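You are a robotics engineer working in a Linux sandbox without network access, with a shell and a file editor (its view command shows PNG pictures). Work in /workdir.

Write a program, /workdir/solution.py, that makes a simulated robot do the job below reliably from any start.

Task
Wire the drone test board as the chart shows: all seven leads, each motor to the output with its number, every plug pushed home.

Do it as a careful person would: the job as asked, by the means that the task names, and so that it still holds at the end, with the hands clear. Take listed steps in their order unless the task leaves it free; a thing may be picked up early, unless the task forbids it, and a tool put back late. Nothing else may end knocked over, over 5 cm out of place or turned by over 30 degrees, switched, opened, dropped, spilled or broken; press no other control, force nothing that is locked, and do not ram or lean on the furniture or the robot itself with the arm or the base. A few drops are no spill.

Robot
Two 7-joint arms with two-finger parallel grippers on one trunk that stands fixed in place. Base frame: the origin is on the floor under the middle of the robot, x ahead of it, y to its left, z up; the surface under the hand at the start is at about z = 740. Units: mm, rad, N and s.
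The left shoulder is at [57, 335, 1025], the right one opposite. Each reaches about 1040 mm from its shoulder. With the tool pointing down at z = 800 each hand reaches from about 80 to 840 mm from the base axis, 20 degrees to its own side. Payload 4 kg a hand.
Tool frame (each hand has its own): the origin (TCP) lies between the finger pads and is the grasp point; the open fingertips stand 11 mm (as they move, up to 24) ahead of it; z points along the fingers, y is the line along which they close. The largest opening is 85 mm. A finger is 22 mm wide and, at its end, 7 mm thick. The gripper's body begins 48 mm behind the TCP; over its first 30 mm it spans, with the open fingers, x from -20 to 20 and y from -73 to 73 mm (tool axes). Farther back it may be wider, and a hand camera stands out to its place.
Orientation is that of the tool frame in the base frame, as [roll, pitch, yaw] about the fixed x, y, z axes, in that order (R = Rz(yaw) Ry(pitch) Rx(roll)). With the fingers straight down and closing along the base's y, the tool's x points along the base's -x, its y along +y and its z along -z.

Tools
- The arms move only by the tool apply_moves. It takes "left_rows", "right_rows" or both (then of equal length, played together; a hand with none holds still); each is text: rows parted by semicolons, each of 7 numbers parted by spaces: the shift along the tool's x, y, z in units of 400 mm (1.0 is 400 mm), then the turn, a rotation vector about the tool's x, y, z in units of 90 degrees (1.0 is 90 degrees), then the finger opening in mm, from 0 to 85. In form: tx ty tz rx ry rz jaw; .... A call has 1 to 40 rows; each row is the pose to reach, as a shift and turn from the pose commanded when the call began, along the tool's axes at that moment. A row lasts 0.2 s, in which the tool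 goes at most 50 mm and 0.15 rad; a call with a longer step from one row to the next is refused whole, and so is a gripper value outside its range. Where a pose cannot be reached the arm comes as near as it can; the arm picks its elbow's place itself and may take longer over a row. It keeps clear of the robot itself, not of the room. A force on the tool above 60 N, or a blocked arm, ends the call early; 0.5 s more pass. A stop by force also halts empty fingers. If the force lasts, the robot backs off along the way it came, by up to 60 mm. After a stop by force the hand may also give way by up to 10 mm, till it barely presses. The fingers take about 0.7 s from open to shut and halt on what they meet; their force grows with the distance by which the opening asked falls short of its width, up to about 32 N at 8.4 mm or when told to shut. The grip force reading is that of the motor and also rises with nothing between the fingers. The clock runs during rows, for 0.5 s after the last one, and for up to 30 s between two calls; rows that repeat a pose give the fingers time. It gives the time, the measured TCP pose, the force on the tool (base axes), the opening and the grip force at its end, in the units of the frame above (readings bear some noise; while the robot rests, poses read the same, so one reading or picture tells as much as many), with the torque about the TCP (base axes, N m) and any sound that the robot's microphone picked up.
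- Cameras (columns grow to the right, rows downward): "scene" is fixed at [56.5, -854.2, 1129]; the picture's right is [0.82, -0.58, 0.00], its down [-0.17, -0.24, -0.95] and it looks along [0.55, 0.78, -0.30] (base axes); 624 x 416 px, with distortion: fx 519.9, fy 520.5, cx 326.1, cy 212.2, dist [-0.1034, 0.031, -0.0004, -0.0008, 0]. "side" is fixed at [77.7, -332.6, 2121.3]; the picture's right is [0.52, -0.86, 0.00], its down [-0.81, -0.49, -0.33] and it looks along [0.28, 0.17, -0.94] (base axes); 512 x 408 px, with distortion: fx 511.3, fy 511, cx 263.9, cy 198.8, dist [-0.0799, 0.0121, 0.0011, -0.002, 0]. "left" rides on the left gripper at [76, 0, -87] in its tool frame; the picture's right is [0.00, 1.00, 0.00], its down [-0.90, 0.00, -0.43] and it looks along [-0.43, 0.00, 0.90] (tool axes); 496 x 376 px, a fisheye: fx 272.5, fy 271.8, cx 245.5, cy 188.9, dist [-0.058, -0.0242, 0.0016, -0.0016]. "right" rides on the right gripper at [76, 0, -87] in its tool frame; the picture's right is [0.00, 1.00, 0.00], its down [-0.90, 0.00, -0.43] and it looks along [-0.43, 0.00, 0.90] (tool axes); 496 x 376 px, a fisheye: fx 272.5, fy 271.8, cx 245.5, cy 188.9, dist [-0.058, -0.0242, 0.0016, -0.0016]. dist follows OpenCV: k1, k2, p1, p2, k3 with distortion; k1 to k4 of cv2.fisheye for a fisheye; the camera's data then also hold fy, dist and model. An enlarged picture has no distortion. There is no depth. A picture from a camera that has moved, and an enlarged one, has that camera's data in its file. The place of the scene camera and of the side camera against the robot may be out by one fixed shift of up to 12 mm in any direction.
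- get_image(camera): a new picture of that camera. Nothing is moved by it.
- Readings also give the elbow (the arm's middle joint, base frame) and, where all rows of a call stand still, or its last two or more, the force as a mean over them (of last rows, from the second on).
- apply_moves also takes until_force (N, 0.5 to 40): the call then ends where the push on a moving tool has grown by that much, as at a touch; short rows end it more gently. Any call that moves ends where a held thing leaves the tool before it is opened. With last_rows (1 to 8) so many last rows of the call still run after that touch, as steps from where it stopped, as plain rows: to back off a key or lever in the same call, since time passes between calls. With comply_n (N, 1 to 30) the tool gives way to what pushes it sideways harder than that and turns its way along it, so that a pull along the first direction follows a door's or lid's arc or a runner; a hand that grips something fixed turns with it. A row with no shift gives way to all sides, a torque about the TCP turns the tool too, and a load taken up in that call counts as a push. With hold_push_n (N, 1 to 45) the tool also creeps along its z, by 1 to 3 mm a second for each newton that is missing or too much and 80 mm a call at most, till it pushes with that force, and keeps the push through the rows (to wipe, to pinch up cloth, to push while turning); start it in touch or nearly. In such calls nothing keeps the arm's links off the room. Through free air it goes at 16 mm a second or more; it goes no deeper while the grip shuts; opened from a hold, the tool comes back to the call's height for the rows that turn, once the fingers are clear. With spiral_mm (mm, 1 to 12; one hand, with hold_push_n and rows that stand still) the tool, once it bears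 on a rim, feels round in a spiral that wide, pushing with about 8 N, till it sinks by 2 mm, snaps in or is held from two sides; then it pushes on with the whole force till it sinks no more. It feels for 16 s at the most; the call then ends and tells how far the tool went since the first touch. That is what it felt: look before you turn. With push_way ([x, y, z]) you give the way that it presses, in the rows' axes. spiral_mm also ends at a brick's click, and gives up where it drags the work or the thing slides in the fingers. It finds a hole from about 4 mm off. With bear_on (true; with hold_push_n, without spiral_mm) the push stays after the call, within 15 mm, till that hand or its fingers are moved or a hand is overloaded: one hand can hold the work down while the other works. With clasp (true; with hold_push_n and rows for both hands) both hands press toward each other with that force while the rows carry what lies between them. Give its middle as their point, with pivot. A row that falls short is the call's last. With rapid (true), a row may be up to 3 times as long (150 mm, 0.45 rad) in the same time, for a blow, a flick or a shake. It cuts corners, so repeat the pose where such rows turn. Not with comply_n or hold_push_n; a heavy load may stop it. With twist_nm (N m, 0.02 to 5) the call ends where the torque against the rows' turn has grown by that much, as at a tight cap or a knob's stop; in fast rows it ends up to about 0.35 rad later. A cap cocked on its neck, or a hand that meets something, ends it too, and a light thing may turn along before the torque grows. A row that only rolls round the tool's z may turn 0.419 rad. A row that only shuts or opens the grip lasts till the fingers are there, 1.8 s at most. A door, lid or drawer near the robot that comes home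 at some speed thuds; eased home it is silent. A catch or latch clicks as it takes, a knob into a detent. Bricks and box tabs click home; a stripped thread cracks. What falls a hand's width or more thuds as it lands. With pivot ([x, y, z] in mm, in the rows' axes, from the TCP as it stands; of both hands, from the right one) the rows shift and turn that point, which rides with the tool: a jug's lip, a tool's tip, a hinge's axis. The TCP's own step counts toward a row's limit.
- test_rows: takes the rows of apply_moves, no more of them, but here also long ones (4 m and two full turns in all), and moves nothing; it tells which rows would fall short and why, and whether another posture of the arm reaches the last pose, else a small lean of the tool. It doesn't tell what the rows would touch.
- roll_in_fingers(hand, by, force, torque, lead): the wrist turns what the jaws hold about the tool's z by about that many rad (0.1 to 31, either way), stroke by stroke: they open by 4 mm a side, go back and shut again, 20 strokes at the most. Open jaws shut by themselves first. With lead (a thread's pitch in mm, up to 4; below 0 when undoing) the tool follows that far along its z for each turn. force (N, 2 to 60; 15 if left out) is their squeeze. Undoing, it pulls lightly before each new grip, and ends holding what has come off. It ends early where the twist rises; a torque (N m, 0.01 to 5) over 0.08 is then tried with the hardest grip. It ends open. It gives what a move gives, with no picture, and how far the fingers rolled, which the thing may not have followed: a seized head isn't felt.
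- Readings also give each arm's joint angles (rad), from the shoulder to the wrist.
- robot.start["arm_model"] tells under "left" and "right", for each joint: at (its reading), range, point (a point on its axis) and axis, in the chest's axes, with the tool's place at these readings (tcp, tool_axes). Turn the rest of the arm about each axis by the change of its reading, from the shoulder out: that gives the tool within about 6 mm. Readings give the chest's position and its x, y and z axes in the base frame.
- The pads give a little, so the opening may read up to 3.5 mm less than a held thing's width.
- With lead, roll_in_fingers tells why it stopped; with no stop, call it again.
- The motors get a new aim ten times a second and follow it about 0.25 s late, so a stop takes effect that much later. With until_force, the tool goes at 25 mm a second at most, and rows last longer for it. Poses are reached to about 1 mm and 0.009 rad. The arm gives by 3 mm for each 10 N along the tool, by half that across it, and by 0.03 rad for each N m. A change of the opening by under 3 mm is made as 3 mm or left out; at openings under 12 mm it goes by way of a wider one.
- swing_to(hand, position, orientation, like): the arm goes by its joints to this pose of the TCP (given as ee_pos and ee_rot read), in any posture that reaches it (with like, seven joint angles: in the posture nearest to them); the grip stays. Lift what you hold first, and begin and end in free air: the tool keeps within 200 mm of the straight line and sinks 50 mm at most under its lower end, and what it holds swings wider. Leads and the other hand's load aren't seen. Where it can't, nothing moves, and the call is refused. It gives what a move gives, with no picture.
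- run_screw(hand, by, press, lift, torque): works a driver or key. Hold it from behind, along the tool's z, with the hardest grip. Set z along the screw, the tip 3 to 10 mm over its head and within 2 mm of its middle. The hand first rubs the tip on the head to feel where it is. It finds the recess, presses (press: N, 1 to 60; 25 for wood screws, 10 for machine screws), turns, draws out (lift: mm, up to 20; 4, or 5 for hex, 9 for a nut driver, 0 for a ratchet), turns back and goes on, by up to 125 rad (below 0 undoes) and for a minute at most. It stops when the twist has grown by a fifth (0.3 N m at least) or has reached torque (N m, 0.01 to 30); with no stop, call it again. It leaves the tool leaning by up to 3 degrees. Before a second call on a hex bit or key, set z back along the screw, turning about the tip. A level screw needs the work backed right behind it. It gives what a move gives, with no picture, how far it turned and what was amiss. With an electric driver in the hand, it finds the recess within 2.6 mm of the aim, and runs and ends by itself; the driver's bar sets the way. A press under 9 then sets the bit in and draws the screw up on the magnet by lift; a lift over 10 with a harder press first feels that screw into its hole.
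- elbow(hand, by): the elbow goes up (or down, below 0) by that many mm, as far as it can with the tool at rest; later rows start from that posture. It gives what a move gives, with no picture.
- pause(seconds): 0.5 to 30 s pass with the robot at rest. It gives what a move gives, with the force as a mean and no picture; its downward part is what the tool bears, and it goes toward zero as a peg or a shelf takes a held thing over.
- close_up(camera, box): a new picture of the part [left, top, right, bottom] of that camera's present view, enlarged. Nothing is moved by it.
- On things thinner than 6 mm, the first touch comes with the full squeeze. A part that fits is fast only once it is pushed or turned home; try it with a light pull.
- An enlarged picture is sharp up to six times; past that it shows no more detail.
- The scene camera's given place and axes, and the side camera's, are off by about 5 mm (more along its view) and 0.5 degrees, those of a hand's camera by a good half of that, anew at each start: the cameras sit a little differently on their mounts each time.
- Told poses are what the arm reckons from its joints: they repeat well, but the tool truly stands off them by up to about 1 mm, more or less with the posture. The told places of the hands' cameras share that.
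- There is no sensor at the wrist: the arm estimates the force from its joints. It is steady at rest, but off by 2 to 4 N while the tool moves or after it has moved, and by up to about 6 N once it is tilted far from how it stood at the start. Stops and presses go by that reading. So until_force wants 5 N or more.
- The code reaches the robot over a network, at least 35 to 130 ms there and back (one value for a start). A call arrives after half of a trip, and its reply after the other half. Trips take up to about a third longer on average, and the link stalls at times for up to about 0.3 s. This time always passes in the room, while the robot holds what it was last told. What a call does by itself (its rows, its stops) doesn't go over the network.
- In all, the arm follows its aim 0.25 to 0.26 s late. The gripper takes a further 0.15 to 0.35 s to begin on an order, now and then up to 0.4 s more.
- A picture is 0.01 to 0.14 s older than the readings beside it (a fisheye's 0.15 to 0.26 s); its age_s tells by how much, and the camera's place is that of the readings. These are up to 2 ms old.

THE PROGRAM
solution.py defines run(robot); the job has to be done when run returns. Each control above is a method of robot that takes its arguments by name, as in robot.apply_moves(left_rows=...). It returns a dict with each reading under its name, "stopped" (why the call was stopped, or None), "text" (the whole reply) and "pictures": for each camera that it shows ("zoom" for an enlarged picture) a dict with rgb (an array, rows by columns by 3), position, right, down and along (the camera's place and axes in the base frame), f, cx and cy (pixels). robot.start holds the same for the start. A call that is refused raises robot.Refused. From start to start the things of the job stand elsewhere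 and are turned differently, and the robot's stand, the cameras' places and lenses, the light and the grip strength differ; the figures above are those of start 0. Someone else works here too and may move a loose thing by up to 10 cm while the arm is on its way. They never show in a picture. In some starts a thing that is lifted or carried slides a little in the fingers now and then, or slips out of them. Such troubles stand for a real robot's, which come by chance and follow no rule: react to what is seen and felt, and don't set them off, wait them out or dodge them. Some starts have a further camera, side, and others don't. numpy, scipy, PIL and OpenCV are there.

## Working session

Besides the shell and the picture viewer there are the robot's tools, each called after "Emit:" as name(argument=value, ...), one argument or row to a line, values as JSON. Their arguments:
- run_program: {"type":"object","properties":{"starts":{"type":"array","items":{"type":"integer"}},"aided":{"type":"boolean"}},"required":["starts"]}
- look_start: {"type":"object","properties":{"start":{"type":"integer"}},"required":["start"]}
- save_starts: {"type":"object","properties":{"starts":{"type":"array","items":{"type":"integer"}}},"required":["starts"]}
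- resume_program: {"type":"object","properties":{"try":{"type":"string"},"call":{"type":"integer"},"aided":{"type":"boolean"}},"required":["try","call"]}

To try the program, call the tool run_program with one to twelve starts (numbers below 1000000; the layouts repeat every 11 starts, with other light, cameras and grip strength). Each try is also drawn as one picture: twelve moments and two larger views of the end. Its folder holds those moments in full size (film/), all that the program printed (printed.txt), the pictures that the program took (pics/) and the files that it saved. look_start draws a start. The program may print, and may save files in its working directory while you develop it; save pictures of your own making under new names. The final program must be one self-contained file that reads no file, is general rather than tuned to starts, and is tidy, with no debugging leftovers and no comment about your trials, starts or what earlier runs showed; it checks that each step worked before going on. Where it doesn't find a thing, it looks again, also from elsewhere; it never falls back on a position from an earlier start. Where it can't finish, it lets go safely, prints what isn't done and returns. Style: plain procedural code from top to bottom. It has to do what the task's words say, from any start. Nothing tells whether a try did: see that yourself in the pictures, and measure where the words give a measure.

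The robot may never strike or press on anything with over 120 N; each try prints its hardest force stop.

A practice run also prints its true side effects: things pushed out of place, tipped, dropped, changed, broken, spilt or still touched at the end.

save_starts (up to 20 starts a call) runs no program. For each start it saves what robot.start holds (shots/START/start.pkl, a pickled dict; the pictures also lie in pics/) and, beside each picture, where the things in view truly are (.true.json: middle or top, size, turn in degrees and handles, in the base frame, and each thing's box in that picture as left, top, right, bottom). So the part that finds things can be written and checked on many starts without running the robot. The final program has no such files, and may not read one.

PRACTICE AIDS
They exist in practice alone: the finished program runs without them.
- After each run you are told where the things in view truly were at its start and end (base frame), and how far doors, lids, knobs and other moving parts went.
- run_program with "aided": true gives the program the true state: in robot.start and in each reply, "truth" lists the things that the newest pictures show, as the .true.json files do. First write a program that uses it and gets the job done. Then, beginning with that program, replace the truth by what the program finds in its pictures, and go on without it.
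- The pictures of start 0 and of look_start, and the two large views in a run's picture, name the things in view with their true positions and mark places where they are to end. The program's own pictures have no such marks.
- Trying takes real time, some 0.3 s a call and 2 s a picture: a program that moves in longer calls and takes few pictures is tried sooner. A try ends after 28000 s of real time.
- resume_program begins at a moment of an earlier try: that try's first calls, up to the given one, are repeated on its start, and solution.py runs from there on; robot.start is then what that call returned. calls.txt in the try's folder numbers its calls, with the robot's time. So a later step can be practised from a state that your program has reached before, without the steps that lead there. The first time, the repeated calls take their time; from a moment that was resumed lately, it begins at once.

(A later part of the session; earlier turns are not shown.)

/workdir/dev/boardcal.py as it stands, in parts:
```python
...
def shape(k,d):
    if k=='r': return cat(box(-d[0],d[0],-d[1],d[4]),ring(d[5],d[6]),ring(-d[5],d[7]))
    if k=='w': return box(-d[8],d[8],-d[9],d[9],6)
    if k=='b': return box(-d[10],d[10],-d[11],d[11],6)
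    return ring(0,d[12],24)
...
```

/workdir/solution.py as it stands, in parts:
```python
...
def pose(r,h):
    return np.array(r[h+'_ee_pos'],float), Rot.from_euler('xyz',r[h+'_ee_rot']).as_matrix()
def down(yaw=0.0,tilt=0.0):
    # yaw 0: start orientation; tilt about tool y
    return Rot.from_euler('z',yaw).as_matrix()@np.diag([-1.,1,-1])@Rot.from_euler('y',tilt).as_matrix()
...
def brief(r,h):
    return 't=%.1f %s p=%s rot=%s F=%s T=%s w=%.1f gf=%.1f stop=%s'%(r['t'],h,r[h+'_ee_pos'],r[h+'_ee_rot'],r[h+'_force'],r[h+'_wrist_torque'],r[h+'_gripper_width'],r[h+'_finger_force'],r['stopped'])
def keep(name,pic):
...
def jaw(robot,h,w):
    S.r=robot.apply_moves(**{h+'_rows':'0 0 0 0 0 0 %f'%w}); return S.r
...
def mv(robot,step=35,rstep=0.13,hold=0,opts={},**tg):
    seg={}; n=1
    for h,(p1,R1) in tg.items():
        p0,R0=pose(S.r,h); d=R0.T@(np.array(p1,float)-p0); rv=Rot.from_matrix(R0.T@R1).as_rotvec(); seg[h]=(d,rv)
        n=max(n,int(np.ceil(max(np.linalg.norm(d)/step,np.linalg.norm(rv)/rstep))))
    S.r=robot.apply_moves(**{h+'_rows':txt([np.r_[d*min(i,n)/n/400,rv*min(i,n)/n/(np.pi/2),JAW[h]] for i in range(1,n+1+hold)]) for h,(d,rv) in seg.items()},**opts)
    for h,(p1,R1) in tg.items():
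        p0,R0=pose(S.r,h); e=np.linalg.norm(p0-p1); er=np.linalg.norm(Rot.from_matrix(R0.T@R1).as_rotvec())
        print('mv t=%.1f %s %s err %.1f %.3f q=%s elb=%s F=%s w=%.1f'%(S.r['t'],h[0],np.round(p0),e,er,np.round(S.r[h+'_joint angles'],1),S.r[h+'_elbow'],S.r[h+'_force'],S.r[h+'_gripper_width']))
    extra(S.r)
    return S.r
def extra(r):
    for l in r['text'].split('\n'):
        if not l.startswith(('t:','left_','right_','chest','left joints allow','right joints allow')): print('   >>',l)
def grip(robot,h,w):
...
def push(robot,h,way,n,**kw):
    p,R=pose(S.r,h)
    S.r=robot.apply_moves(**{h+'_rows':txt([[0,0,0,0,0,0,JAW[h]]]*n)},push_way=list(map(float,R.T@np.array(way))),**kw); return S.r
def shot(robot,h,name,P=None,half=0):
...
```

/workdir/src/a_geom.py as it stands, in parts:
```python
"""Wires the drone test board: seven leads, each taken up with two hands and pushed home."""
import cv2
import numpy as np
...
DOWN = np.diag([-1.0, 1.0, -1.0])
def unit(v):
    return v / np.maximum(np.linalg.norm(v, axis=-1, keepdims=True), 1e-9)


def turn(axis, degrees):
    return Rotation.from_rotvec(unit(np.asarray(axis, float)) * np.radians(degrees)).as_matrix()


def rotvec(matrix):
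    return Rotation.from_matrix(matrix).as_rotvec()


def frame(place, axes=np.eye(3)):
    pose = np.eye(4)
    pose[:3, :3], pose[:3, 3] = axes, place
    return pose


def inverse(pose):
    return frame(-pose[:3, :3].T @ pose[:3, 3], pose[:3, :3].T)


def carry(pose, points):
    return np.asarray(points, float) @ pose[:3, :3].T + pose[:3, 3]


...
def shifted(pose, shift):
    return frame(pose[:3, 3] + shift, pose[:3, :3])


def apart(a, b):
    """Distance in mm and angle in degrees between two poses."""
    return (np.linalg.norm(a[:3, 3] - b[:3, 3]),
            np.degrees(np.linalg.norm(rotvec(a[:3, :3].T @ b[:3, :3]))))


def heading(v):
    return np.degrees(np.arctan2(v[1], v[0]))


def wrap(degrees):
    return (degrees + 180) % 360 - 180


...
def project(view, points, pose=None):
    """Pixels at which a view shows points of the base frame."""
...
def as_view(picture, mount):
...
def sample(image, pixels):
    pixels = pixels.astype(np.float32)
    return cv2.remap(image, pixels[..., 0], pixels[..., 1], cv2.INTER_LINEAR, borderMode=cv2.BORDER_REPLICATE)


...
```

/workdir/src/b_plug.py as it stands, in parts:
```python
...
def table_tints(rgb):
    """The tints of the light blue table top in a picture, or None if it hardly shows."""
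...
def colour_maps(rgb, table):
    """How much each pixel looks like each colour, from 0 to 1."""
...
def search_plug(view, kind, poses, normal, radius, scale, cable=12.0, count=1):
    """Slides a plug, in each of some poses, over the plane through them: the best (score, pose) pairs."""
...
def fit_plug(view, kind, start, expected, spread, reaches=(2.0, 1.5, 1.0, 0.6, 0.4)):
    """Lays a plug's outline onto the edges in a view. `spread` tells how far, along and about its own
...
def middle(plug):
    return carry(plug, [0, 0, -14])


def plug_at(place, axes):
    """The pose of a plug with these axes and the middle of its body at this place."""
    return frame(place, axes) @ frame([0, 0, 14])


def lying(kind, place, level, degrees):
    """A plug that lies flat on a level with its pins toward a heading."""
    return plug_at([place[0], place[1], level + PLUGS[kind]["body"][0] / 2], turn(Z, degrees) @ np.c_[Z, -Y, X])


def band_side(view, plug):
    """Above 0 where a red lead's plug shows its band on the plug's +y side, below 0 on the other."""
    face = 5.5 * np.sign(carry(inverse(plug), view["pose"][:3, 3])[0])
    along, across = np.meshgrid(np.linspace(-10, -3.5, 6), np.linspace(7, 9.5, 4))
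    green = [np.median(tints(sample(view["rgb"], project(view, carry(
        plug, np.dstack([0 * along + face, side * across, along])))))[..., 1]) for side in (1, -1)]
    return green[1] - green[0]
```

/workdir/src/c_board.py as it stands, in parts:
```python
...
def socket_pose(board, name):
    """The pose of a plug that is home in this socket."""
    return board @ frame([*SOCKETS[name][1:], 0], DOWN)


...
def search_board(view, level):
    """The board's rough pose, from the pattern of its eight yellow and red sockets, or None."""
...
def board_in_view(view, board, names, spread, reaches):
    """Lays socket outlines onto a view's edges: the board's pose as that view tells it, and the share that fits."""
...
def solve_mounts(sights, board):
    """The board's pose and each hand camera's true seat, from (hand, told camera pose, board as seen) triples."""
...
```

```bash
cd /workdir; cat > src/d_robot.py <<'EOF'

# ---------------------------------------------------------------- the robot

HANDS = ("left", "right")
SIDE = {"left": 1, "right": -1}
OTHER = {"left": "right", "right": "left"}
ELBOW_OUT = [-0.72, 0.86, -1.55, 1.8, -2.27, -1.41, -1.01]


class Trouble(Exception):
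    """A step did not work out."""


def tool(rig, hand):
    return frame(rig.reading[hand + "_ee_pos"], Rotation.from_euler("xyz", rig.reading[hand + "_ee_rot"]).as_matrix())


def rest_pose(hand):
    return frame([505, SIDE[hand] * 310, 965], DOWN)


def between(a, b, share):
    spin = Rotation.from_rotvec(share * rotvec(a[:3, :3].T @ b[:3, :3])).as_matrix()
    return frame(a[:3, 3] + share * (b[:3, 3] - a[:3, 3]), a[:3, :3] @ spin)


def play(rig, starts, paths, **options):
    """One call that takes each hand through its poses, counted from its pose in `starts`."""
    rows = {}
    for hand, poses in paths.items():
        steps = [inverse(starts[hand]) @ pose for pose in poses]
        rows[hand + "_rows"] = "; ".join(" ".join(
            f"{v:.6f}" for v in (*step[:3, 3] / 400, *rotvec(step[:3, :3]) / (np.pi / 2), rig.jaw[hand])) for step in steps)
    rig.reading = rig.robot.apply_moves(**rows, **options)


def move(rig, goals, step=45.0, settle=1, **options):
    """Takes hands together, gently starting and stopping, through their lists of poses."""
    ways = {hand: [tool(rig, hand), *poses] for hand, poses in goals.items()}
    legs = np.max([[max(mm / step, degrees / 8, 1e-3) for mm, degrees in map(apart, way, way[1:])]
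                   for way in ways.values()], axis=0)
    marks = np.r_[0, np.cumsum(legs)]
    count = int(np.ceil(marks[-1] + min(marks[-1] / 2, 3)))
    speeds = np.minimum(np.minimum(np.arange(count) + 1, count - np.arange(count)), 4.0)
    places = np.interp(np.cumsum(speeds) / speeds.sum() * marks[-1], marks, np.arange(len(marks)))
    if np.max(speeds) / speeds.sum() * marks[-1] > 1.06:
        places = np.interp(np.arange(1, count + 1) / count * marks[-1], marks, np.arange(len(marks)))
    places = np.r_[places, [len(legs)] * settle]
    poses = {hand: [way[0]] + [between(way[min(int(p), len(legs) - 1)], way[min(int(p), len(legs) - 1) + 1],
                                       p - min(int(p), len(legs) - 1)) for p in places] for hand, way in ways.items()}
    first = 0
    while first < len(places):
        last = first + 1
        while last < min(len(places), first + 40) and all(apart(p[first], p[last + 1])[1] < 165 for p in poses.values()):
            last += 1
        play(rig, {hand: p[first] for hand, p in poses.items()},
             {hand: p[first + 1:last + 1] for hand, p in poses.items()}, **options)
        first = last
        if rig.reading["stopped"]:
            if options:
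                return
            raise Trouble("a move was stopped: " + rig.reading["stopped"])
    for hand, way in ways.items():
        mm, degrees = apart(tool(rig, hand), way[-1])
        if not options and (mm > 8 or degrees > 5):
            raise Trouble(f"the {hand} hand ended {mm:.0f} mm and {degrees:.0f} degrees short of its goal")


def set_jaw(rig, hand, opening):
    rig.jaw[hand] = opening
    play(rig, {hand: np.eye(4)}, {hand: [np.eye(4)]})
    return rig.reading[hand + "_gripper_width"]


def wait(rig, seconds):
    rig.reading = rig.robot.pause(seconds=seconds)


def look(rig, hand, around=None, size=0.0):
    """A view from a hand's camera: the whole picture, or enlarged `size` mm to all sides of a point."""
    if around is None:
        return as_view(rig.robot.get_image(camera=hand)["pictures"][hand], rig.mount[hand])
    lens = rig.lens[hand]
    camera = tool(rig, hand) @ rig.seat[hand] @ rig.mount[hand]
    half = np.clip(size * lens["focal"][0] / np.linalg.norm(around - camera[:3, 3]), 42, 150)
    centre = np.clip(project(lens, around, camera), half, np.array(lens["rgb"].shape[1::-1]) - 1 - half)
    box = [int(v) for v in (*(centre - half), *(centre + half))]
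    return as_view(rig.robot.close_up(camera=hand, box=box)["pictures"]["zoom"], rig.mount[hand])


def aimed_at(rig, hand, point, axes, distance):
    """The tool pose with these axes whose camera has a point a little above the middle of its picture."""
    seat = rig.seat[hand]
    return frame(point - axes @ carry(seat, distance * unit(np.array([0, -0.15, 1]))), axes)


def turn_wrists_over(rig):
    """Brings both arms to the posture, elbow out and wrist turned over, that reaches all poses of the job."""
    for hand in HANDS:
        for place in ([450, 280, 950], [500, 330, 1000], [430, 350, 1040], [540, 300, 960], [470, 400, 980]):
            place = [place[0], SIDE[hand] * place[1], place[2]]
            try:
                rig.reading = rig.robot.swing_to(hand=hand, position=place, orientation=[np.pi, 0, np.pi], like=ELBOW_OUT)
            except rig.robot.Refused:
                move(rig, {hand: [frame(place, DOWN)]})
            if rig.reading[hand + "_joint angles"][5] < 0:
                break
        else:
            raise Trouble(f"the {hand} arm found no way to its working posture")


def measure_board(rig):
    """Finds the board, and from three views of it with each hand how the hands' cameras truly sit."""
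    rig.board = None
    for hand, x, y in (("right", 520, -120), ("left", 520, 100), ("right", 600, -250), ("left", 600, 250)):
        move(rig, {hand: [frame([x, y, 1010], DOWN)]})
        rig.board = search_board(look(rig, hand), 740 + SOCKET_HEIGHT)
        if rig.board is not None:
            break
        move(rig, {hand: [rest_pose(hand)]})
    else:
        raise Trouble("the board is not to be seen")
    sights = []
    for hand in (hand, OTHER[hand]):
        for axes in (turn(Z, -SIDE[hand] * 70) @ DOWN, turn(Z, SIDE[hand] * 25) @ DOWN, DOWN @ turn(Y, -LEAN)):
            move(rig, {hand: [aimed_at(rig, hand, rig.board[:3, 3], axes, 230)]}, settle=3)
            view = look(rig, hand)
            rough = search_board(view, rig.board[2, 3])
            if rough is not None:
                seen, share = board_in_view(view, rough, SOCKETS, np.array([8, 8, 8, 1, 1, 3]), (4, 3, 2, 1.2, 1))
                if share > 0.55:
                    sights.append((hand, view["told"], seen))
        move(rig, {hand: [rest_pose(hand)]})
    if len(sights) < 3:
        raise Trouble("the board's sockets are not to be made out")
    rig.board, rig.mount = solve_mounts(sights, rig.board)
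    rig.table = rig.board[2, 3] - SOCKET_HEIGHT
EOF
sed -i 's/^import cv2$/import time\nfrom types import SimpleNamespace\n\nimport cv2/' src/a_geom.py
cat > src/e_task.py <<'EOF'

# ---------------------------------------------------------------- taking a lead up
# A plug is pushed in from the plugging grip: the fingers on its narrow sides, the tool leaning by LEAN
# from its axis so that the cable passes the gripper and the camera sees the pins. A lying plug can't
# be gripped so; a hanging one can. So one hand lifts the lead and the hands take turns at its hanging end.

LEAN = 32.0
PLUGGING_GRIP = inverse(frame([0, 0, -19], turn(Y, -LEAN)) @ frame([0, 0, -13]))
FINGER_REACH = 23.0


def on_board(rig, point, margin=0.0):
    return bool(np.all(abs(carry(inverse(rig.board), point)[:2]) < BOARD_HALF + margin))


def lying_plugs(rig, kind, hand):
    """What may be plugs of this kind on the table under a hand's camera, as (score, pose) pairs."""
    view = look(rig, hand)
    poses = [lying(kind, view["pose"][:3, 3] + [80, 0, 0], rig.table, a) for a in range(0, 360, 12)]
    return [(score, plug) for score, plug in search_plug(view, kind, poses, Z, 300, 0.8, cable=22, count=10)
            if score > 0.22 and not on_board(rig, middle(plug))]


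def finger_room(rig, view, kind, plug):
    """How much of the table beside a lying plug, where the fingers go, is taken up by something else."""
    half = PLUGS[kind]["body"][1] / 2
    along, across = np.meshgrid(np.arange(-26, -1.0), np.r_[half + 2:half + 13, -half - 12:-half - 1])
    points = carry(plug, np.dstack([0 * along, across, along]))
    points[..., 2] = rig.table + 3
    free = colour_maps(sample(view["rgb"], project(view, points)), table_tints(view["rgb"]))["table"]
    return float(np.mean(free < 0.3))


def pick_up(rig, kind):
    """Finds a lead of this kind on the table and lifts it by one plug."""
    rig.jaw.update(left=85, right=85)
    move(rig, {hand: [rest_pose(hand)] for hand in HANDS})
    found = [(score, plug, hand) for hand in HANDS for score, plug in lying_plugs(rig, kind, hand)
             if SIDE[hand] * (middle(plug)[1] - rig.board[1, 3]) > 0]
    found.sort(key=lambda f: middle(f[1])[0] / 400 - f[0])
    for _, guess, hand in found:
        place = middle(guess)
        rig.jaw[hand] = PLUGS[kind]["body"][1] + 12
        move(rig, {hand: [frame([*place[:2], rig.table + 105], DOWN)]}, settle=2)
        view = look(rig, hand, place, 60)
        (score, rough), = search_plug(view, kind, [lying(kind, place, rig.table, a) for a in range(0, 360, 10)], Z, 20, 1.6, cable=16)
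        plug, share = fit_plug(view, kind, rough, rough, np.array([1.5, 4, 4, 10, 5, 5]))
        crowded = finger_room(rig, view, kind, plug)
        note(rig, "lying", view, kind, plug, score=score, share=share, crowded=crowded, band=band_side(view, plug))
        if score < 0.25 or share < 0.4 or (kind == "red" and band_side(view, plug) > 0):
            continue
        degrees = wrap(heading(plug[:3, 2]) - 180)
        axes = turn(Z, degrees) @ DOWN
        grasp = frame([*middle(plug)[:2], rig.table + FINGER_REACH + (5.2 if crowded > 0.03 else 2)], axes)
        move(rig, {hand: [shifted(grasp, 16 * Z)]})
        move(rig, {hand: [grasp]}, step=8, until_force=8)
        width = set_jaw(rig, hand, 0)
        if abs(width - PLUGS[kind]["body"][1]) > 3:
            set_jaw(rig, hand, PLUGS[kind]["body"][1] + 12)
            move(rig, {hand: [shifted(grasp, 100 * Z)]})
            raise Trouble("the fingers missed the plug")
        rig.held[hand] = "flat"
        back = -unit(plug[:3, 2] * [1, 1, 0])
        move(rig, {hand: [shifted(grasp, 40 * Z), shifted(grasp, 170 * Z + 60 * back), shifted(grasp, 325 * Z + 70 * back)]}, step=35, settle=0)
        move(rig, {hand: [frame([450, SIDE[hand] * 390, rig.table + 350], turn(Z, -SIDE[hand] * 90) @ DOWN)]}, settle=0)
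        return
    raise Trouble(f"no {kind} lead is to be seen")


def facing(hand):
    """The axes of a hanging plug that this hand can take from its own side."""
    return turn(Z, -SIDE[hand] * 90) @ DOWN


def showing_pose(rig, hand):
    """Where a hand holds its plug so that the lead's other plug hangs in front of the board."""
    if isinstance(rig.held[hand], str):
        return frame([445, SIDE[hand] * 70, rig.table + 345], facing(hand))
    way = turn(Z, -SIDE[hand] * 45) @ X
    axes = turn(np.cross(Z, way), 80) @ facing(OTHER[hand]) @ turn(Y, 180)
    return plug_at(hanging_place(rig, OTHER[hand]) + 75 * way + 248 * Z, axes) @ inverse(PLUGGING_GRIP)


def hanging_place(rig, hand):
    return np.array([445, SIDE[hand] * 30, rig.table + 90])


def grasp_pose(plug, back=0.0):
    return plug @ inverse(PLUGGING_GRIP) @ frame([0, 0, -back])


def watch_hanging(rig, hand, kind, expected):
    """The pose of the hanging plug, once it has all but stopped swinging."""
    poses = [plug_at(middle(expected), turn(Z, a) @ expected[:3, :3]) for a in range(-84, 85, 12)]
    misses = 0
    for _ in range(12):
        views = []
        for _ in range(3):
            views.append(look(rig, hand, middle(expected), 62))
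            time.sleep(0.12)
        fits = []
        for view in views:
            (score, rough), = search_plug(view, kind, poses, Z, 55, 1.4)
            plug, share = fit_plug(view, kind, rough, rough, np.array([10, 10, 10, 8, 8, 15]))
            note(rig, "hanging", view, kind, plug, score=score, share=share, band=band_side(view, plug))
            if score > 0.15 and share > 0.45:
                fits.append(plug)
        if len(fits) < 3:
            misses += 1
            if misses > 3:
                break
            wait(rig, 2)
            continue
        places = np.array([middle(plug) for plug in fits])
        swing = np.linalg.norm(places - places.mean(axis=0), axis=1).max()
        if swing < 2.5:
            return plug_at(places.mean(axis=0), between(fits[0], fits[2], 0.5)[:3, :3])
        wait(rig, float(np.clip(3 * np.log(swing / 2), 0.5, 5)))
    raise Trouble("the hanging plug is not to be made out")


def plug_in_hand(rig, hand, kind, view, expected):
    """The held plug's pose in the tool's frame, from a view of that hand's camera."""
    at = view["told"] @ inverse(rig.seat[hand])
    plug, share = fit_plug(view, kind, at @ expected, at @ expected, np.array([3, 1, 3, 1, 6, 1]))
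    note(rig, "held", view, kind, plug, share=share, grip=inverse(PLUGGING_GRIP) @ inverse(at) @ plug)
    return inverse(at) @ plug


def take_hanging(rig, hand, kind):
    """This hand takes the plug that hangs from the other hand, in the plugging grip."""
    holder = OTHER[hand]
    expected = plug_at(hanging_place(rig, hand), facing(hand))
    rig.jaw[hand] = 60
    move(rig, {holder: [showing_pose(rig, holder)], hand: [grasp_pose(expected, 85)]}, step=35)
    plug = watch_hanging(rig, hand, kind, expected)
    move(rig, {hand: [grasp_pose(plug, 60)]}, settle=2)
    view = look(rig, hand, middle(plug), 35)
    closer, share = fit_plug(view, kind, plug, plug, np.array([3, 3, 2, 3, 3, 8]), (3, 2, 1.5, 1, 0.6, 0.4))
    note(rig, "closer", view, kind, closer, share=share)
    if share > 0.5:
        plug = closer
    move(rig, {hand: [grasp_pose(plug, 30), grasp_pose(plug)]}, step=25)
    grip = inverse(tool(rig, hand)) @ plug
    width = set_jaw(rig, hand, 0)
    if abs(width - PLUGS[kind]["body"][1]) > 2:
        raise Trouble("the fingers missed the hanging plug")
    grip = frame(grip[:3, 3] * [1, 0, 1], PLUGGING_GRIP[:3, :3])
    rig.held[hand] = plug_in_hand(rig, hand, kind, look(rig, hand, middle(tool(rig, hand) @ grip), 30), grip)


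def let_hang(rig, hand):
    """This hand lets its plug go, low down, while the other hand takes over holding the lead up."""
    holder = OTHER[hand]
    goal = showing_pose(rig, holder)
    low = frame([450, SIDE[hand] * 150, rig.table + 150], facing(hand))
    move(rig, {holder: [shifted(between(tool(rig, holder), goal, 0.5), 20 * X), goal],
               hand: [shifted(low, [0, SIDE[hand] * 20, 70]), low]})
    set_jaw(rig, hand, 60)
    rig.held[hand] = None
    move(rig, {hand: [shifted(low, [0, SIDE[hand] * 40, 40])]}, settle=0)


# ---------------------------------------------------------------- plugging in

def over(rig, hand, socket, height):
    """The tool's pose that holds its plug straight over a socket, the tip that high above it."""
    return shifted(socket, (PLUGS[rig.kind]["nose"] + height) * Z) @ inverse(rig.held[hand])


def side_by_side(rig):
    """From the hand-over, both hands come side by side with their plugs pointing down."""
    move(rig, {hand: [grasp_pose(frame([x, SIDE[hand] * 88, rig.table + z], turn(Z, -SIDE[hand] * degrees) @ DOWN))
                      for x, z, degrees in ((460, 170, 90), (475, 200, 45), (510, 210, 0))] for hand in HANDS}, settle=0)


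def push_in(rig, hand, name):
    kind = rig.kind
    socket = socket_pose(rig.board, name)
    move(rig, {hand: [over(rig, hand, socket, 8)]}, step=25, settle=2)
    view = look(rig, hand, socket[:3, 3] + 22 * Z, 38)
    rig.held[hand] = plug_in_hand(rig, hand, kind, view, rig.held[hand])
    seen, share = board_in_view(view, rig.board, [name], np.array([1, 1, 0.7, 0.1, 0.1, 0.3]), (1.5, 1, 0.6, 0.4))
    note(rig, "socket", view, name, seen, share=share, off=socket_pose(seen, name)[:3, 3] - socket[:3, 3])
    if share > 0.6:
        socket = socket_pose(seen, name)
    move(rig, {hand: [over(rig, hand, socket, 2)]}, step=10)
    nose = PLUGS[kind]["nose"]

    def gap():
        return (tool(rig, hand) @ rig.held[hand])[2, 3] - socket[2, 3]

    move(rig, {hand: [over(rig, hand, socket, -nose - 6)]}, step=3, until_force=7)
    note(rig, "touch", gap=gap())
    at = tool(rig, hand)
    way = [float(v) for v in at[:3, :3].T @ turn(Y, -14) @ -Z]
    if gap() > nose - 2.7:
        play(rig, {hand: at}, {hand: [at] * 3}, hold_push_n=12, spiral_mm=3, push_way=[float(v) for v in at[:3, :3].T @ -Z])
        note(rig, "spiral", gap=gap())
        at = tool(rig, hand)
    play(rig, {hand: at}, {hand: [at] * 8}, hold_push_n=32, push_way=way)
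    note(rig, "pushed", gap=gap())
    if "heard" not in rig.reading["text"]:
        raise Trouble("no click")
    rig.seated.add(name)
    set_jaw(rig, hand, PLUGS[kind]["body"][1] + 14)
    rig.held[hand] = None
    at = tool(rig, hand)
    move(rig, {hand: [at @ frame([0, 0, -45]), shifted(at @ frame([0, 0, -130]), 50 * Z)]}, settle=0)


def wire_lead(rig, pair):
    rig.kind = kind = SOCKETS[pair[0]][0]
    pick_up(rig, kind)
    first = next(hand for hand in HANDS if rig.held[hand] is not None)
    take_hanging(rig, OTHER[first], kind)
    let_hang(rig, first)
    take_hanging(rig, first, kind)
    side_by_side(rig)
    inner, outer = sorted(pair, key=lambda name: (abs(SOCKETS[name][2]), -SOCKETS[name][1]))
    waiter = "left" if SOCKETS[outer][2] >= 0 else "right"
    hand = OTHER[waiter]
    socket = socket_pose(rig.board, inner)
    aside = shifted(socket, [-25, SIDE[waiter] * 170, 0])
    move(rig, {hand: [over(rig, hand, socket, 150), over(rig, hand, socket, 45)],
               waiter: [over(rig, waiter, aside, 150), over(rig, waiter, aside, 60)]}, settle=0)
    push_in(rig, hand, inner)
    move(rig, {hand: [rest_pose(hand)]}, settle=0)
    move(rig, {waiter: [over(rig, waiter, socket_pose(rig.board, outer), 45)]}, settle=0)
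    push_in(rig, waiter, outer)


def start_up(robot):
    rig = SimpleNamespace(robot=robot, reading=robot.start, jaw={"left": 85, "right": 85}, seated=set(),
                          held={"left": None, "right": None}, mount={"left": np.eye(4), "right": np.eye(4)}, lens={}, seat={})
    for hand in HANDS:
        rig.lens[hand] = look(rig, hand)
        rig.seat[hand] = inverse(tool(rig, hand)) @ rig.lens[hand]["told"]
    return rig


def run(robot):
    rig = start_up(robot)
    turn_wrists_over(rig)
    measure_board(rig)
    for pair in CHART:
        wire_lead(rig, pair)
EOF
cat > src/z_debug.py <<'EOF'

# ======== development hooks
import pickle, traceback
np.set_printoptions(precision=2, suppress=True, linewidth=200)
LOG = open("log.txt", "w", buffering=1); NOTE = [0]; CALLS = [0]
def log(*a): print(*a, file=LOG)
def fmt(v):
    if isinstance(v, np.ndarray) and v.shape == (4, 4): return str(np.round(np.r_[v[:3, 3], np.degrees(rotvec(v[:3, :3]))], 1))
    return str(np.round(v, 2)) if isinstance(v, (float, np.floating, np.ndarray)) else str(v)
def note(rig, what, view=None, kind=None, pose=None, **kw):
    s = "t=%.1f c=%d %s " % (rig.reading["t"], CALLS[0], what)
    if view is not None:
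        NOTE[0] += 1; name = "n%03d_%s" % (NOTE[0], what); s = name[:4] + " " + s + str(kind) + " "
        im = view["rgb"].astype(np.uint8)
        pickle.dump(dict(view=dict(view, rgb=cv2.imencode(".png", im)[1]), kind=kind, pose=pose, kw=kw, board=rig.board, seat=rig.seat, table=getattr(rig, "table", 740)), open(name + ".pkl", "wb"))
        if pose is not None and kind in PLUGS:
            s += "at %s axis %s yaw %.0f " % (np.round(middle(pose), 1), pose[:3, 2], heading(pose[:3, 1]) - 90)
    log(s + " ".join("%s=%s" % (k, fmt(v)) for k, v in kw.items()))
class Spy:
    def __init__(s, robot): s.robot = robot; s.start = robot.start; s.Refused = robot.Refused
    def __getattr__(s, name):
        def call(**kw):
            CALLS[0] += 1
            try: r = getattr(s.robot, name)(**kw)
            except s.Refused as e: log("  refused", name, e); raise
            if "left_ee_pos" in r:
                hs = [h for h in HANDS if h + "_rows" in kw or kw.get("hand") == h]
                o = {k: v for k, v in kw.items() if "rows" not in k and k not in ("push_way", "like", "orientation")}
                log("  c%d t=%.1f %s %s" % (CALLS[0], r["t"], name[:5], o or ""), " | ".join("%s %s q=%s F=%s w=%.1f" % (h[0], np.round(r[h + "_ee_pos"], 1), np.round(r[h + "_joint angles"][3:], 1), r[h + "_force"], r[h + "_gripper_width"]) for h in hs))
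                for l in r["text"].split("\n"):
                    if l and not l.startswith(("t:", "left_", "right_", "chest", "left joints allow", "right joints allow", "truth")): log("     >>", l[:200])
            return r
        return call
real_run = run
def run(robot):
    t0 = time.time()
    try: real_run(Spy(robot))
    except Exception as e: log(traceback.format_exc()); print("FAILED", repr(e))
    print("real %.0f s" % (time.time() - t0))
EOF
cat > build.sh <<'EOF'
#!/bin/sh
cd /workdir; cat src/[a-e]_*.py "$@" src/z_debug.py > solution.py; python3 -c "import ast;ast.parse(open('/workdir/solution.py').read())"
EOF
chmod +x build.sh
cat > dev/x1.py <<'EOF'

def run(robot):
    rig = start_up(robot)
    turn_wrists_over(rig)
    measure_board(rig)
    log(fmt(rig.board), [fmt(m) for m in rig.mount.values()])
    k = int(robot.start["left_ee_pos"][0] * 10) % 4
    k = {5399: 0, 4730: 1, 4739: 2, 5049: 3}.get(int(round(robot.start["left_ee_pos"][0] * 10)), k)
    wire_lead(rig, CHART[[0, 2, 5, 6][k]])
    for hand in HANDS: move(rig, {hand: [rest_pose(hand)]})
EOF
./build.sh dev/x1.py
```

```text
(no output)
```

Emit:
run_program(
  starts=[0,1,2,3],
  aided=true,
)

```text
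start 0: the program ran to its end; ended at 148 s after 80 calls; force stops 0; side effects: ib power two a is still touched; ib power two b is still touched; picture: runs/013_start0/film.png
truly, at the start (base frame, mm): red power lead middle [605.0, 208.0, 745.0]; yellow power plug middle [461.0, 210.0, 745.0], turned -92.0 degrees; yellow power plug middle [749.0, 210.0, 746.0], turned -89.0 degrees; red power lead middle [558.0, -275.0, 743.0]; yellow power plug middle [414.0, -281.0, 745.0], turned -88.0 degrees; yellow power plug middle [702.0, -269.0, 745.0], turned -88.0 degrees; red power lead middle [666.0, 209.0, 743.0]; yellow power plug middle [533.0, 262.0, 745.0], turned -111.0 degrees; yellow power plug middle [799.0, 154.0, 745.0], turned -112.0 degrees; red power lead middle [583.0, -324.0, 743.0]; yellow power plug middle [439.0, -327.0, 745.0], turned -89.0 degrees; yellow power plug middle [727.0, -322.0, 745.0], turned -89.0 degrees; black barrel lead middle [611.0, 283.0, 743.0]; black barrel plug middle [467.0, 290.0, 745.0], turned -92.0 degrees; black barrel plug middle [755.0, 277.0, 745.0], turned -92.0 degrees; blue network lead middle [625.0, -417.0, 744.0]
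truly, at the end (base frame, mm): red power lead middle [605.0, 208.0, 745.0]; yellow power plug middle [461.0, 210.0, 745.0], turned -92.0 degrees; yellow power plug middle [749.0, 210.0, 746.0], turned -89.0 degrees; red power lead middle [657.0, -189.0, 882.0]; yellow power plug middle [631.0, -275.0, 860.0], turned 91.0 degrees; yellow power plug middle [661.0, -106.0, 793.0], turned 90.0 degrees; red power lead middle [666.0, 209.0, 743.0]; yellow power plug middle [533.0, 262.0, 745.0], turned -111.0 degrees; yellow power plug middle [799.0, 154.0, 745.0], turned -112.0 degrees; red power lead middle [583.0, -324.0, 743.0]; yellow power plug middle [439.0, -327.0, 745.0], turned -89.0 degrees; yellow power plug middle [727.0, -322.0, 745.0], turned -89.0 degrees; black barrel lead middle [611.0, 283.0, 743.0]; black barrel plug middle [467.0, 290.0, 745.0], turned -92.0 degrees; black barrel plug middle [755.0, 277.0, 745.0], turned -92.0 degrees; blue network lead middle [625.0, -417.0, 744.0]
FAILED Trouble('no click')
real 237 s

start 1: the program ran to its end; ended at 141 s after 68 calls; force stops 0; side effects: ib supply a is still touched; ib supply b is still touched; picture: runs/013_start1/film.png
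truly, at the start (base frame, mm): red power lead middle [600.0, 168.0, 743.0]; yellow power plug middle [457.0, 182.0, 745.0], turned -96.0 degrees; yellow power plug middle [744.0, 153.0, 745.0], turned -96.0 degrees; red power lead middle [692.0, -321.0, 746.0]; yellow power plug middle [549.0, -302.0, 746.0], turned -98.0 degrees; yellow power plug middle [835.0, -332.0, 745.0], turned -92.0 degrees; red power lead middle [602.0, 245.0, 743.0]; yellow power plug middle [458.0, 253.0, 745.0], turned -93.0 degrees; yellow power plug middle [746.0, 238.0, 745.0], turned -93.0 degrees; red power lead middle [658.0, -321.0, 743.0]; yellow power plug middle [521.0, -364.0, 745.0], turned -78.0 degrees; yellow power plug middle [791.0, -265.0, 745.0], turned -67.0 degrees; black barrel lead middle [679.0, 307.0, 743.0]; black barrel plug middle [535.0, 317.0, 745.0], turned -94.0 degrees; black barrel plug middle [822.0, 298.0, 745.0], turned -94.0 degrees; blue network lead middle [587.0, -395.0, 744.0]
truly, at the end (base frame, mm): red power lead middle [600.0, 168.0, 743.0]; yellow power plug middle [457.0, 182.0, 745.0], turned -96.0 degrees; yellow power plug middle [744.0, 153.0, 745.0], turned -96.0 degrees; red power lead middle [692.0, -321.0, 746.0]; yellow power plug middle [549.0, -302.0, 746.0], turned -98.0 degrees; yellow power plug middle [835.0, -332.0, 745.0], turned -92.0 degrees; red power lead middle [602.0, 245.0, 743.0]; yellow power plug middle [458.0, 253.0, 745.0], turned -93.0 degrees; yellow power plug middle [746.0, 238.0, 745.0], turned -93.0 degrees; red power lead middle [658.0, -321.0, 743.0]; yellow power plug middle [521.0, -364.0, 745.0], turned -78.0 degrees; yellow power plug middle [791.0, -265.0, 745.0], turned -67.0 degrees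; black barrel lead middle [641.0, 43.0, 875.0]; black barrel plug middle [616.0, 122.0, 859.0], turned 90.0 degrees; black barrel plug middle [643.0, -51.0, 799.0], turned 180.0 degrees; blue network lead middle [587.0, -395.0, 744.0]
FAILED Trouble('the right hand ended 8 mm and 0 degrees short of its goal')
real 199 s

start 2: the program ran to its end; ended at 89 s after 42 calls; force stops 0; side effects: ib video a is still touched; ib video b is still touched; ib video lead is still touched; picture: runs/013_start2/film.png
truly, at the start (base frame, mm): red power lead middle [577.0, 186.0, 743.0]; yellow power plug middle [434.0, 168.0, 745.0], turned -83.0 degrees; yellow power plug middle [720.0, 204.0, 745.0], turned -83.0 degrees; red power lead middle [665.0, -270.0, 743.0]; yellow power plug middle [521.0, -272.0, 745.0], turned -89.0 degrees; yellow power plug middle [809.0, -269.0, 745.0], turned -89.0 degrees; red power lead middle [682.0, 261.0, 743.0]; yellow power plug middle [538.0, 253.0, 745.0], turned -87.0 degrees; yellow power plug middle [826.0, 268.0, 745.0], turned -87.0 degrees; red power lead middle [697.0, -349.0, 743.0]; yellow power plug middle [554.0, -368.0, 745.0], turned -83.0 degrees; yellow power plug middle [840.0, -331.0, 745.0], turned -83.0 degrees; black barrel lead middle [573.0, 342.0, 743.0]; black barrel plug middle [439.0, 392.0, 745.0], turned -108.0 degrees; black barrel plug middle [708.0, 293.0, 745.0], turned -107.0 degrees; blue network lead middle [594.0, -316.0, 744.0]
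truly, at the end (base frame, mm): red power lead middle [577.0, 186.0, 743.0]; yellow power plug middle [434.0, 168.0, 745.0], turned -83.0 degrees; yellow power plug middle [720.0, 204.0, 745.0], turned -83.0 degrees; red power lead middle [665.0, -270.0, 743.0]; yellow power plug middle [521.0, -272.0, 745.0], turned -89.0 degrees; yellow power plug middle [809.0, -269.0, 745.0], turned -89.0 degrees; red power lead middle [682.0, 261.0, 743.0]; yellow power plug middle [538.0, 253.0, 745.0], turned -87.0 degrees; yellow power plug middle [826.0, 268.0, 745.0], turned -87.0 degrees; red power lead middle [697.0, -349.0, 743.0]; yellow power plug middle [554.0, -368.0, 745.0], turned -83.0 degrees; yellow power plug middle [840.0, -331.0, 745.0], turned -83.0 degrees; black barrel lead middle [572.0, 339.0, 743.0]; black barrel plug middle [439.0, 392.0, 745.0], turned -109.0 degrees; black barrel plug middle [708.0, 293.0, 745.0], turned -107.0 degrees; blue network lead middle [594.0, -316.0, 744.0]
FAILED Trouble('the fingers missed the hanging plug')
real 110 s

start 3: the program ran to its end; ended at 91 s after 42 calls; force stops 0; side effects: ib network a is still touched; ib network b is still touched; picture: runs/013_start3/film.png
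truly, at the start (base frame, mm): red power lead middle [655.0, 216.0, 743.0]; yellow power plug middle [516.0, 180.0, 745.0], turned -75.0 degrees; yellow power plug middle [795.0, 253.0, 745.0], turned -75.0 degrees; red power lead middle [578.0, -279.0, 743.0]; yellow power plug middle [435.0, -296.0, 745.0], turned -83.0 degrees; yellow power plug middle [721.0, -262.0, 745.0], turned -83.0 degrees; red power lead middle [666.0, 286.0, 744.0]; yellow power plug middle [526.0, 252.0, 746.0], turned -74.0 degrees; yellow power plug middle [807.0, 315.0, 745.0], turned -78.0 degrees; red power lead middle [548.0, -342.0, 743.0]; yellow power plug middle [404.0, -356.0, 745.0], turned -84.0 degrees; yellow power plug middle [691.0, -329.0, 745.0], turned -84.0 degrees; black barrel lead middle [569.0, 219.0, 743.0]; black barrel plug middle [425.0, 220.0, 745.0], turned -91.0 degrees; black barrel plug middle [712.0, 214.0, 746.0], turned -95.0 degrees; blue network lead middle [680.0, -397.0, 744.0]
truly, at the end (base frame, mm): red power lead middle [655.0, 216.0, 743.0]; yellow power plug middle [516.0, 180.0, 745.0], turned -75.0 degrees; yellow power plug middle [795.0, 253.0, 745.0], turned -75.0 degrees; red power lead middle [578.0, -279.0, 743.0]; yellow power plug middle [435.0, -296.0, 745.0], turned -83.0 degrees; yellow power plug middle [721.0, -262.0, 745.0], turned -83.0 degrees; red power lead middle [666.0, 286.0, 744.0]; yellow power plug middle [526.0, 252.0, 746.0], turned -74.0 degrees; yellow power plug middle [807.0, 315.0, 745.0], turned -78.0 degrees; red power lead middle [548.0, -342.0, 743.0]; yellow power plug middle [404.0, -356.0, 745.0], turned -84.0 degrees; yellow power plug middle [691.0, -329.0, 745.0], turned -84.0 degrees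; black barrel lead middle [569.0, 219.0, 743.0]; black barrel plug middle [425.0, 220.0, 745.0], turned -91.0 degrees; black barrel plug middle [712.0, 214.0, 746.0], turned -95.0 degrees; blue network lead middle [443.0, 5.0, 968.0]
FAILED Trouble('the fingers missed the hanging plug')
real 104 s
```

```bash
cd /workdir; sed -n '/lying/,$p' runs/013_start0/log.txt | grep -v Traceback | cut -c1-215 | grep -v "^  File\|^    [a-z~^]"
```

```text
n001 t=60.9 c=25 lying red at [ 415.2 -280.4  745. ] axis [-1.   -0.04  0.04] yaw 2 score=0.65 share=0.67 crowded=0.0 band=-1.07
  c26 t=62.6 apply  r [ 414.  -280.7  780.5] q=[ 2.1 -1.9 -1.  -1.3] F=[-0.9, 0.1, 0.3] w=33.6
  c27 t=64.1 apply {'until_force': 8} r [ 416.  -280.   765.6] q=[ 2.1 -1.9 -1.  -1.3] F=[-1.1, 1.0, 1.3] w=33.6
  c28 t=65.3 apply  r [ 415.9 -280.1  765.5] q=[ 2.1 -1.9 -1.  -1.3] F=[-1.1, 0.9, 1.3] w=20.7
  c29 t=68.5 apply  r [ 484.7 -278.  1090.3] q=[ 1.4 -2.4 -1.7 -0.7] F=[0.6, 0.4, -0.5] w=20.7
  c30 t=72.0 apply  r [ 450.1 -390.4 1089.6] q=[ 1.5 -2.3 -1.8  0.9] F=[0.6, 0.5, -0.9] w=21.3
  c31 t=75.8 apply  l [444.2  82.9 917.4] q=[ 1.9 -2.  -1.2  0.2] F=[0.3, -1.0, 0.4] w=60.5 | r [ 445.3  -69.8 1084.3] q=[ 1.3 -2.4 -1.7  0.4] F=[-0.3, 0.3, -1.6] w=21.3
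n002 t=75.8 c=34 hanging red at [472.7  26.4 832. ] axis [ 0.05  0.01 -1.  ] yaw -101 score=0.33 share=0.33 band=0.88
n003 t=75.8 c=34 hanging red at [460.7  16.3 828.7] axis [ 0.06 -0.01 -1.  ] yaw -95 score=0.44 share=0.67 band=0.87
n004 t=75.8 c=34 hanging red at [434.6  13.1 828.1] axis [-0.05 -0.03 -1.  ] yaw -90 score=0.45 share=0.89 band=0.83
  c35 t=79.8 pause {'seconds': 2} 
n005 t=79.8 c=38 hanging red at [451.3  17.2 828.3] axis [ 0.02  0.   -1.  ] yaw -93 score=0.45 share=0.8 band=0.84
n006 t=79.8 c=38 hanging red at [436.3  17.5 831.1] axis [-0.06 -0.13 -0.99] yaw -4 score=0.42 share=0.34 band=-0.06
n007 t=79.8 c=38 hanging red at [437.7  23.  829.6] axis [-0.03  0.02 -1.  ] yaw -90 score=0.68 share=0.86 band=0.86
  c39 t=83.7 pause {'seconds': 2} 
n008 t=83.7 c=42 hanging red at [444.5  24.6 829.9] axis [-0.    0.02 -1.  ] yaw -91 score=0.79 share=0.83 band=0.85
n009 t=83.7 c=42 hanging red at [444.4  24.6 829.9] axis [-0.    0.02 -1.  ] yaw -91 score=0.79 share=0.83 band=0.85
n010 t=83.7 c=42 hanging red at [444.5  24.6 829.9] axis [-0.    0.02 -1.  ] yaw -91 score=0.79 share=0.84 band=0.85
  c43 t=86.3 apply  l [445.6  61.  898.2] q=[ 1.9 -1.9 -1.2  0.1] F=[-0.5, -0.5, 1.3] w=60.5
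n011 t=86.3 c=44 closer red at [444.4  24.5 829.8] axis [-0. -0. -1.] yaw -91 share=0.83
  c45 t=88.0 apply  l [443.9  31.4 845.4] q=[ 1.9 -1.8 -1.1  0.1] F=[-1.0, 0.4, 0.7] w=60.5
  c46 t=89.3 apply  l [444.4  31.9 845.8] q=[ 1.9 -1.8 -1.1  0.1] F=[-1.3, 0.3, 0.3] w=20.7
n012 t=89.3 c=47 held red at [443.5  22.9 829.6] axis [-0.    0.05 -1.  ] yaw -90 share=0.66 grip=[-1.4 -0.1  0.4 -0.2  3.  -0.1]
  c48 t=94.1 apply  l [ 489.4  -68.1 1079.4] q=[ 2.1 -0.7 -0.5  1.1] F=[-1.4, -1.0, -0.4] w=21.3 | r [ 449.4 -150.6  890.6] q=[ 1.8 -2.2 -1.3  0.3] F=[-0.1, 0.1, 0.4] w=21.3
  c49 t=95.5 apply  r [ 449.4 -150.7  890.7] q=[ 1.8 -2.2 -1.3  0.3] F=[0.0, -0.2, -0.3] w=59.9
  c50 t=96.4 apply  r [ 450.6 -189.8  930.3] q=[ 1.8 -2.3 -1.4  0.4] F=[-0.1, 0.6, -1.4] w=59.9
  c51 t=98.6 apply  l [ 489.6  -68.5 1080.5] q=[ 2.1 -0.7 -0.5  1.1] F=[-1.2, -1.1, -0.1] w=21.3 | r [444.3 -82.  918.6] q=[ 1.9 -2.2 -0.9  0.4] F=[2.7, 1.3, 0.1] w=59.9
n013 t=98.6 c=54 hanging red at [404.8 -57.5 831.5] axis [ 0.01  0.03 -1.  ] yaw 52 score=0.26 share=0.13 band=-0.09
n014 t=98.6 c=54 hanging red at [408.   -5.7 829.9] axis [-0.16 -0.03 -0.99] yaw -181 score=0.24 share=0.24 band=-0.06
n015 t=98.6 c=54 hanging red at [437.8  -6.6 838.2] axis [-0.01  0.19 -0.98] yaw -248 score=0.36 share=0.72 band=0.9
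  c55 t=102.7 pause {'seconds': 2} 
n016 t=102.7 c=58 hanging red at [419.4 -28.3 836.2] axis [-0.06  0.06 -1.  ] yaw -249 score=0.38 share=0.22 band=0.85
n017 t=102.7 c=58 hanging red at [453.  -33.4 834.1] axis [ 0.06  0.05 -1.  ] yaw -243 score=0.24 share=0.81 band=0.93
n018 t=102.7 c=58 hanging red at [452.3 -45.4 833.7] axis [ 0.05 -0.01 -1.  ] yaw -241 score=0.47 share=0.74 band=0.9
  c59 t=106.6 pause {'seconds': 2} 
n019 t=106.6 c=62 hanging red at [439.  -40.8 834.7] axis [-0.01  0.02 -1.  ] yaw -241 score=0.29 share=0.79 band=0.87
n020 t=106.6 c=62 hanging red at [434.7 -40.  834.9] axis [-0.03  0.02 -1.  ] yaw -241 score=0.35 share=0.78 band=0.86
n021 t=106.6 c=62 hanging red at [428.9 -33.9 830.9] axis [-0.02 -0.03 -1.  ] yaw -244 score=0.51 share=0.38 band=0.87
  c63 t=110.6 pause {'seconds': 2} 
n022 t=110.6 c=66 hanging red at [431.2 -38.4 834. ] axis [-0.03  0.   -1.  ] yaw -241 score=0.57 share=0.59 band=0.88
n023 t=110.6 c=66 hanging red at [431.2 -38.1 833.7] axis [-0.03 -0.   -1.  ] yaw -241 score=0.57 share=0.57 band=0.88
n024 t=110.6 c=66 hanging red at [431.2 -38.  833.6] axis [-0.03 -0.   -1.  ] yaw -241 score=0.57 share=0.56 band=0.89
  c67 t=114.2 apply  r [452.6 -72.2 899.9] q=[ 1.6 -2.3 -1.3  0.9] F=[3.3, -0.4, -0.8] w=59.9
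n025 t=114.2 c=68 closer red at [430.7 -41.5 835. ] axis [-0.05  0.02 -1.  ] yaw -241 share=0.73
  c69 t=115.9 apply  r [435.  -47.8 850.1] q=[ 1.7 -2.2 -1.2  0.9] F=[3.6, -0.6, 0.3] w=59.9
  c70 t=117.5 apply  r [435.1 -47.8 850.2] q=[ 1.7 -2.2 -1.2  0.9] F=[3.5, -0.7, 0.2] w=20.7
n026 t=117.5 c=71 held red at [429.1 -43.2 836. ] axis [-0.03  0.02 -1.  ] yaw -242 share=0.71 grip=[-0.2  0.1 -1.3  0.8  0.3  1.1]
  c72 t=123.2 apply  l [483.6  91.4 974.6] q=[ 2.  -1.9 -0.7 -1.1] F=[-1.2, -0.6, -0.7] w=21.3 | r [482.5 -91.  974.7] q=[ 2.1 -2.2 -0.5 -0.9] F=[1.4, 1.1, -1.9] w=21.3
  c73 t=124.8 apply  l [503.9  88.5 980.5] q=[ 1.9 -2.  -1.  -1.6] F=[-1.4, -0.3, -1.2] w=21.3 | r [503.1 -88.3 980.4] q=[ 1.9 -2.1 -0.8 -1.5] F=[0.4, 0.3, -2.1] w=21.3
  c74 t=127.5 apply  l [ 650.  -105.5  861.5] q=[ 1.2 -1.7 -1.1 -1.6] F=[-1.2, -1.4, -1.9] w=21.3 | r [ 626.  -275.7  875. ] q=[ 1.9 -1.8 -0.3 -1.3] F=[-0.4, 1.2, -0.1] w=21.3
  c75 t=129.1 apply  l [ 650.3 -104.7  824.5] q=[ 1.2 -1.6 -1.1 -1.6] F=[-1.3, -1.1, -1.0] w=21.3
n027 t=129.1 c=76 held red at [ 658.8 -104.4  809.5] axis [ 0.02  0.01 -1.  ] yaw 0 share=0.69 grip=[-0.2  0.1 -0.2 -0.7  1.8 -0.3]
n028 t=129.1 c=76 socket OUT 1 share=0.93 off=[0.75 0.38 0.23]
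  c77 t=130.6 apply  l [ 652.1 -104.8  817.3] q=[ 1.2 -1.7 -1.  -1.6] F=[-2.0, -1.0, -0.9] w=21.3
  c78 t=132.5 apply {'until_force': 7} l [ 651.8 -105.5  813.7] q=[ 1.2 -1.7 -1.  -1.6] F=[-1.5, -0.1, 0.6] w=21.3
     >> stopped in row 7 (left hand): the force on the tool changed by as much as was asked; the commanded pose now lies on the row's line, as far along as the tool got
t=132.5 c=78 touch gap=7.7
  c79 t=145.8 apply {'hold_push_n': 12, 'spiral_mm': 3} l [ 652.3 -105.5  811.3] q=[ 1.2 -1.7 -1.  -1.6] F=[-1.7, 0.2, -0.3] w=21.3
     >> the left tool went since the first touch: [0.5, 0.1, -2.6]
     >> stopped in row 3 (left hand): it sank and bears again, or is held from two sides; the commanded pose is now the measured one
t=145.8 c=79 spiral gap=5.2
  c80 t=148.0 apply {'hold_push_n': 32} l [ 654.2 -105.5  808.9] q=[ 1.2 -1.7 -1.  -1.6] F=[-18.9, 10.3, 27.4] w=21.3
t=148.0 c=80 pushed gap=2.84
         ~~~~~~~~^^^^^^^^^^^^
<run_path>.Trouble: no click
```

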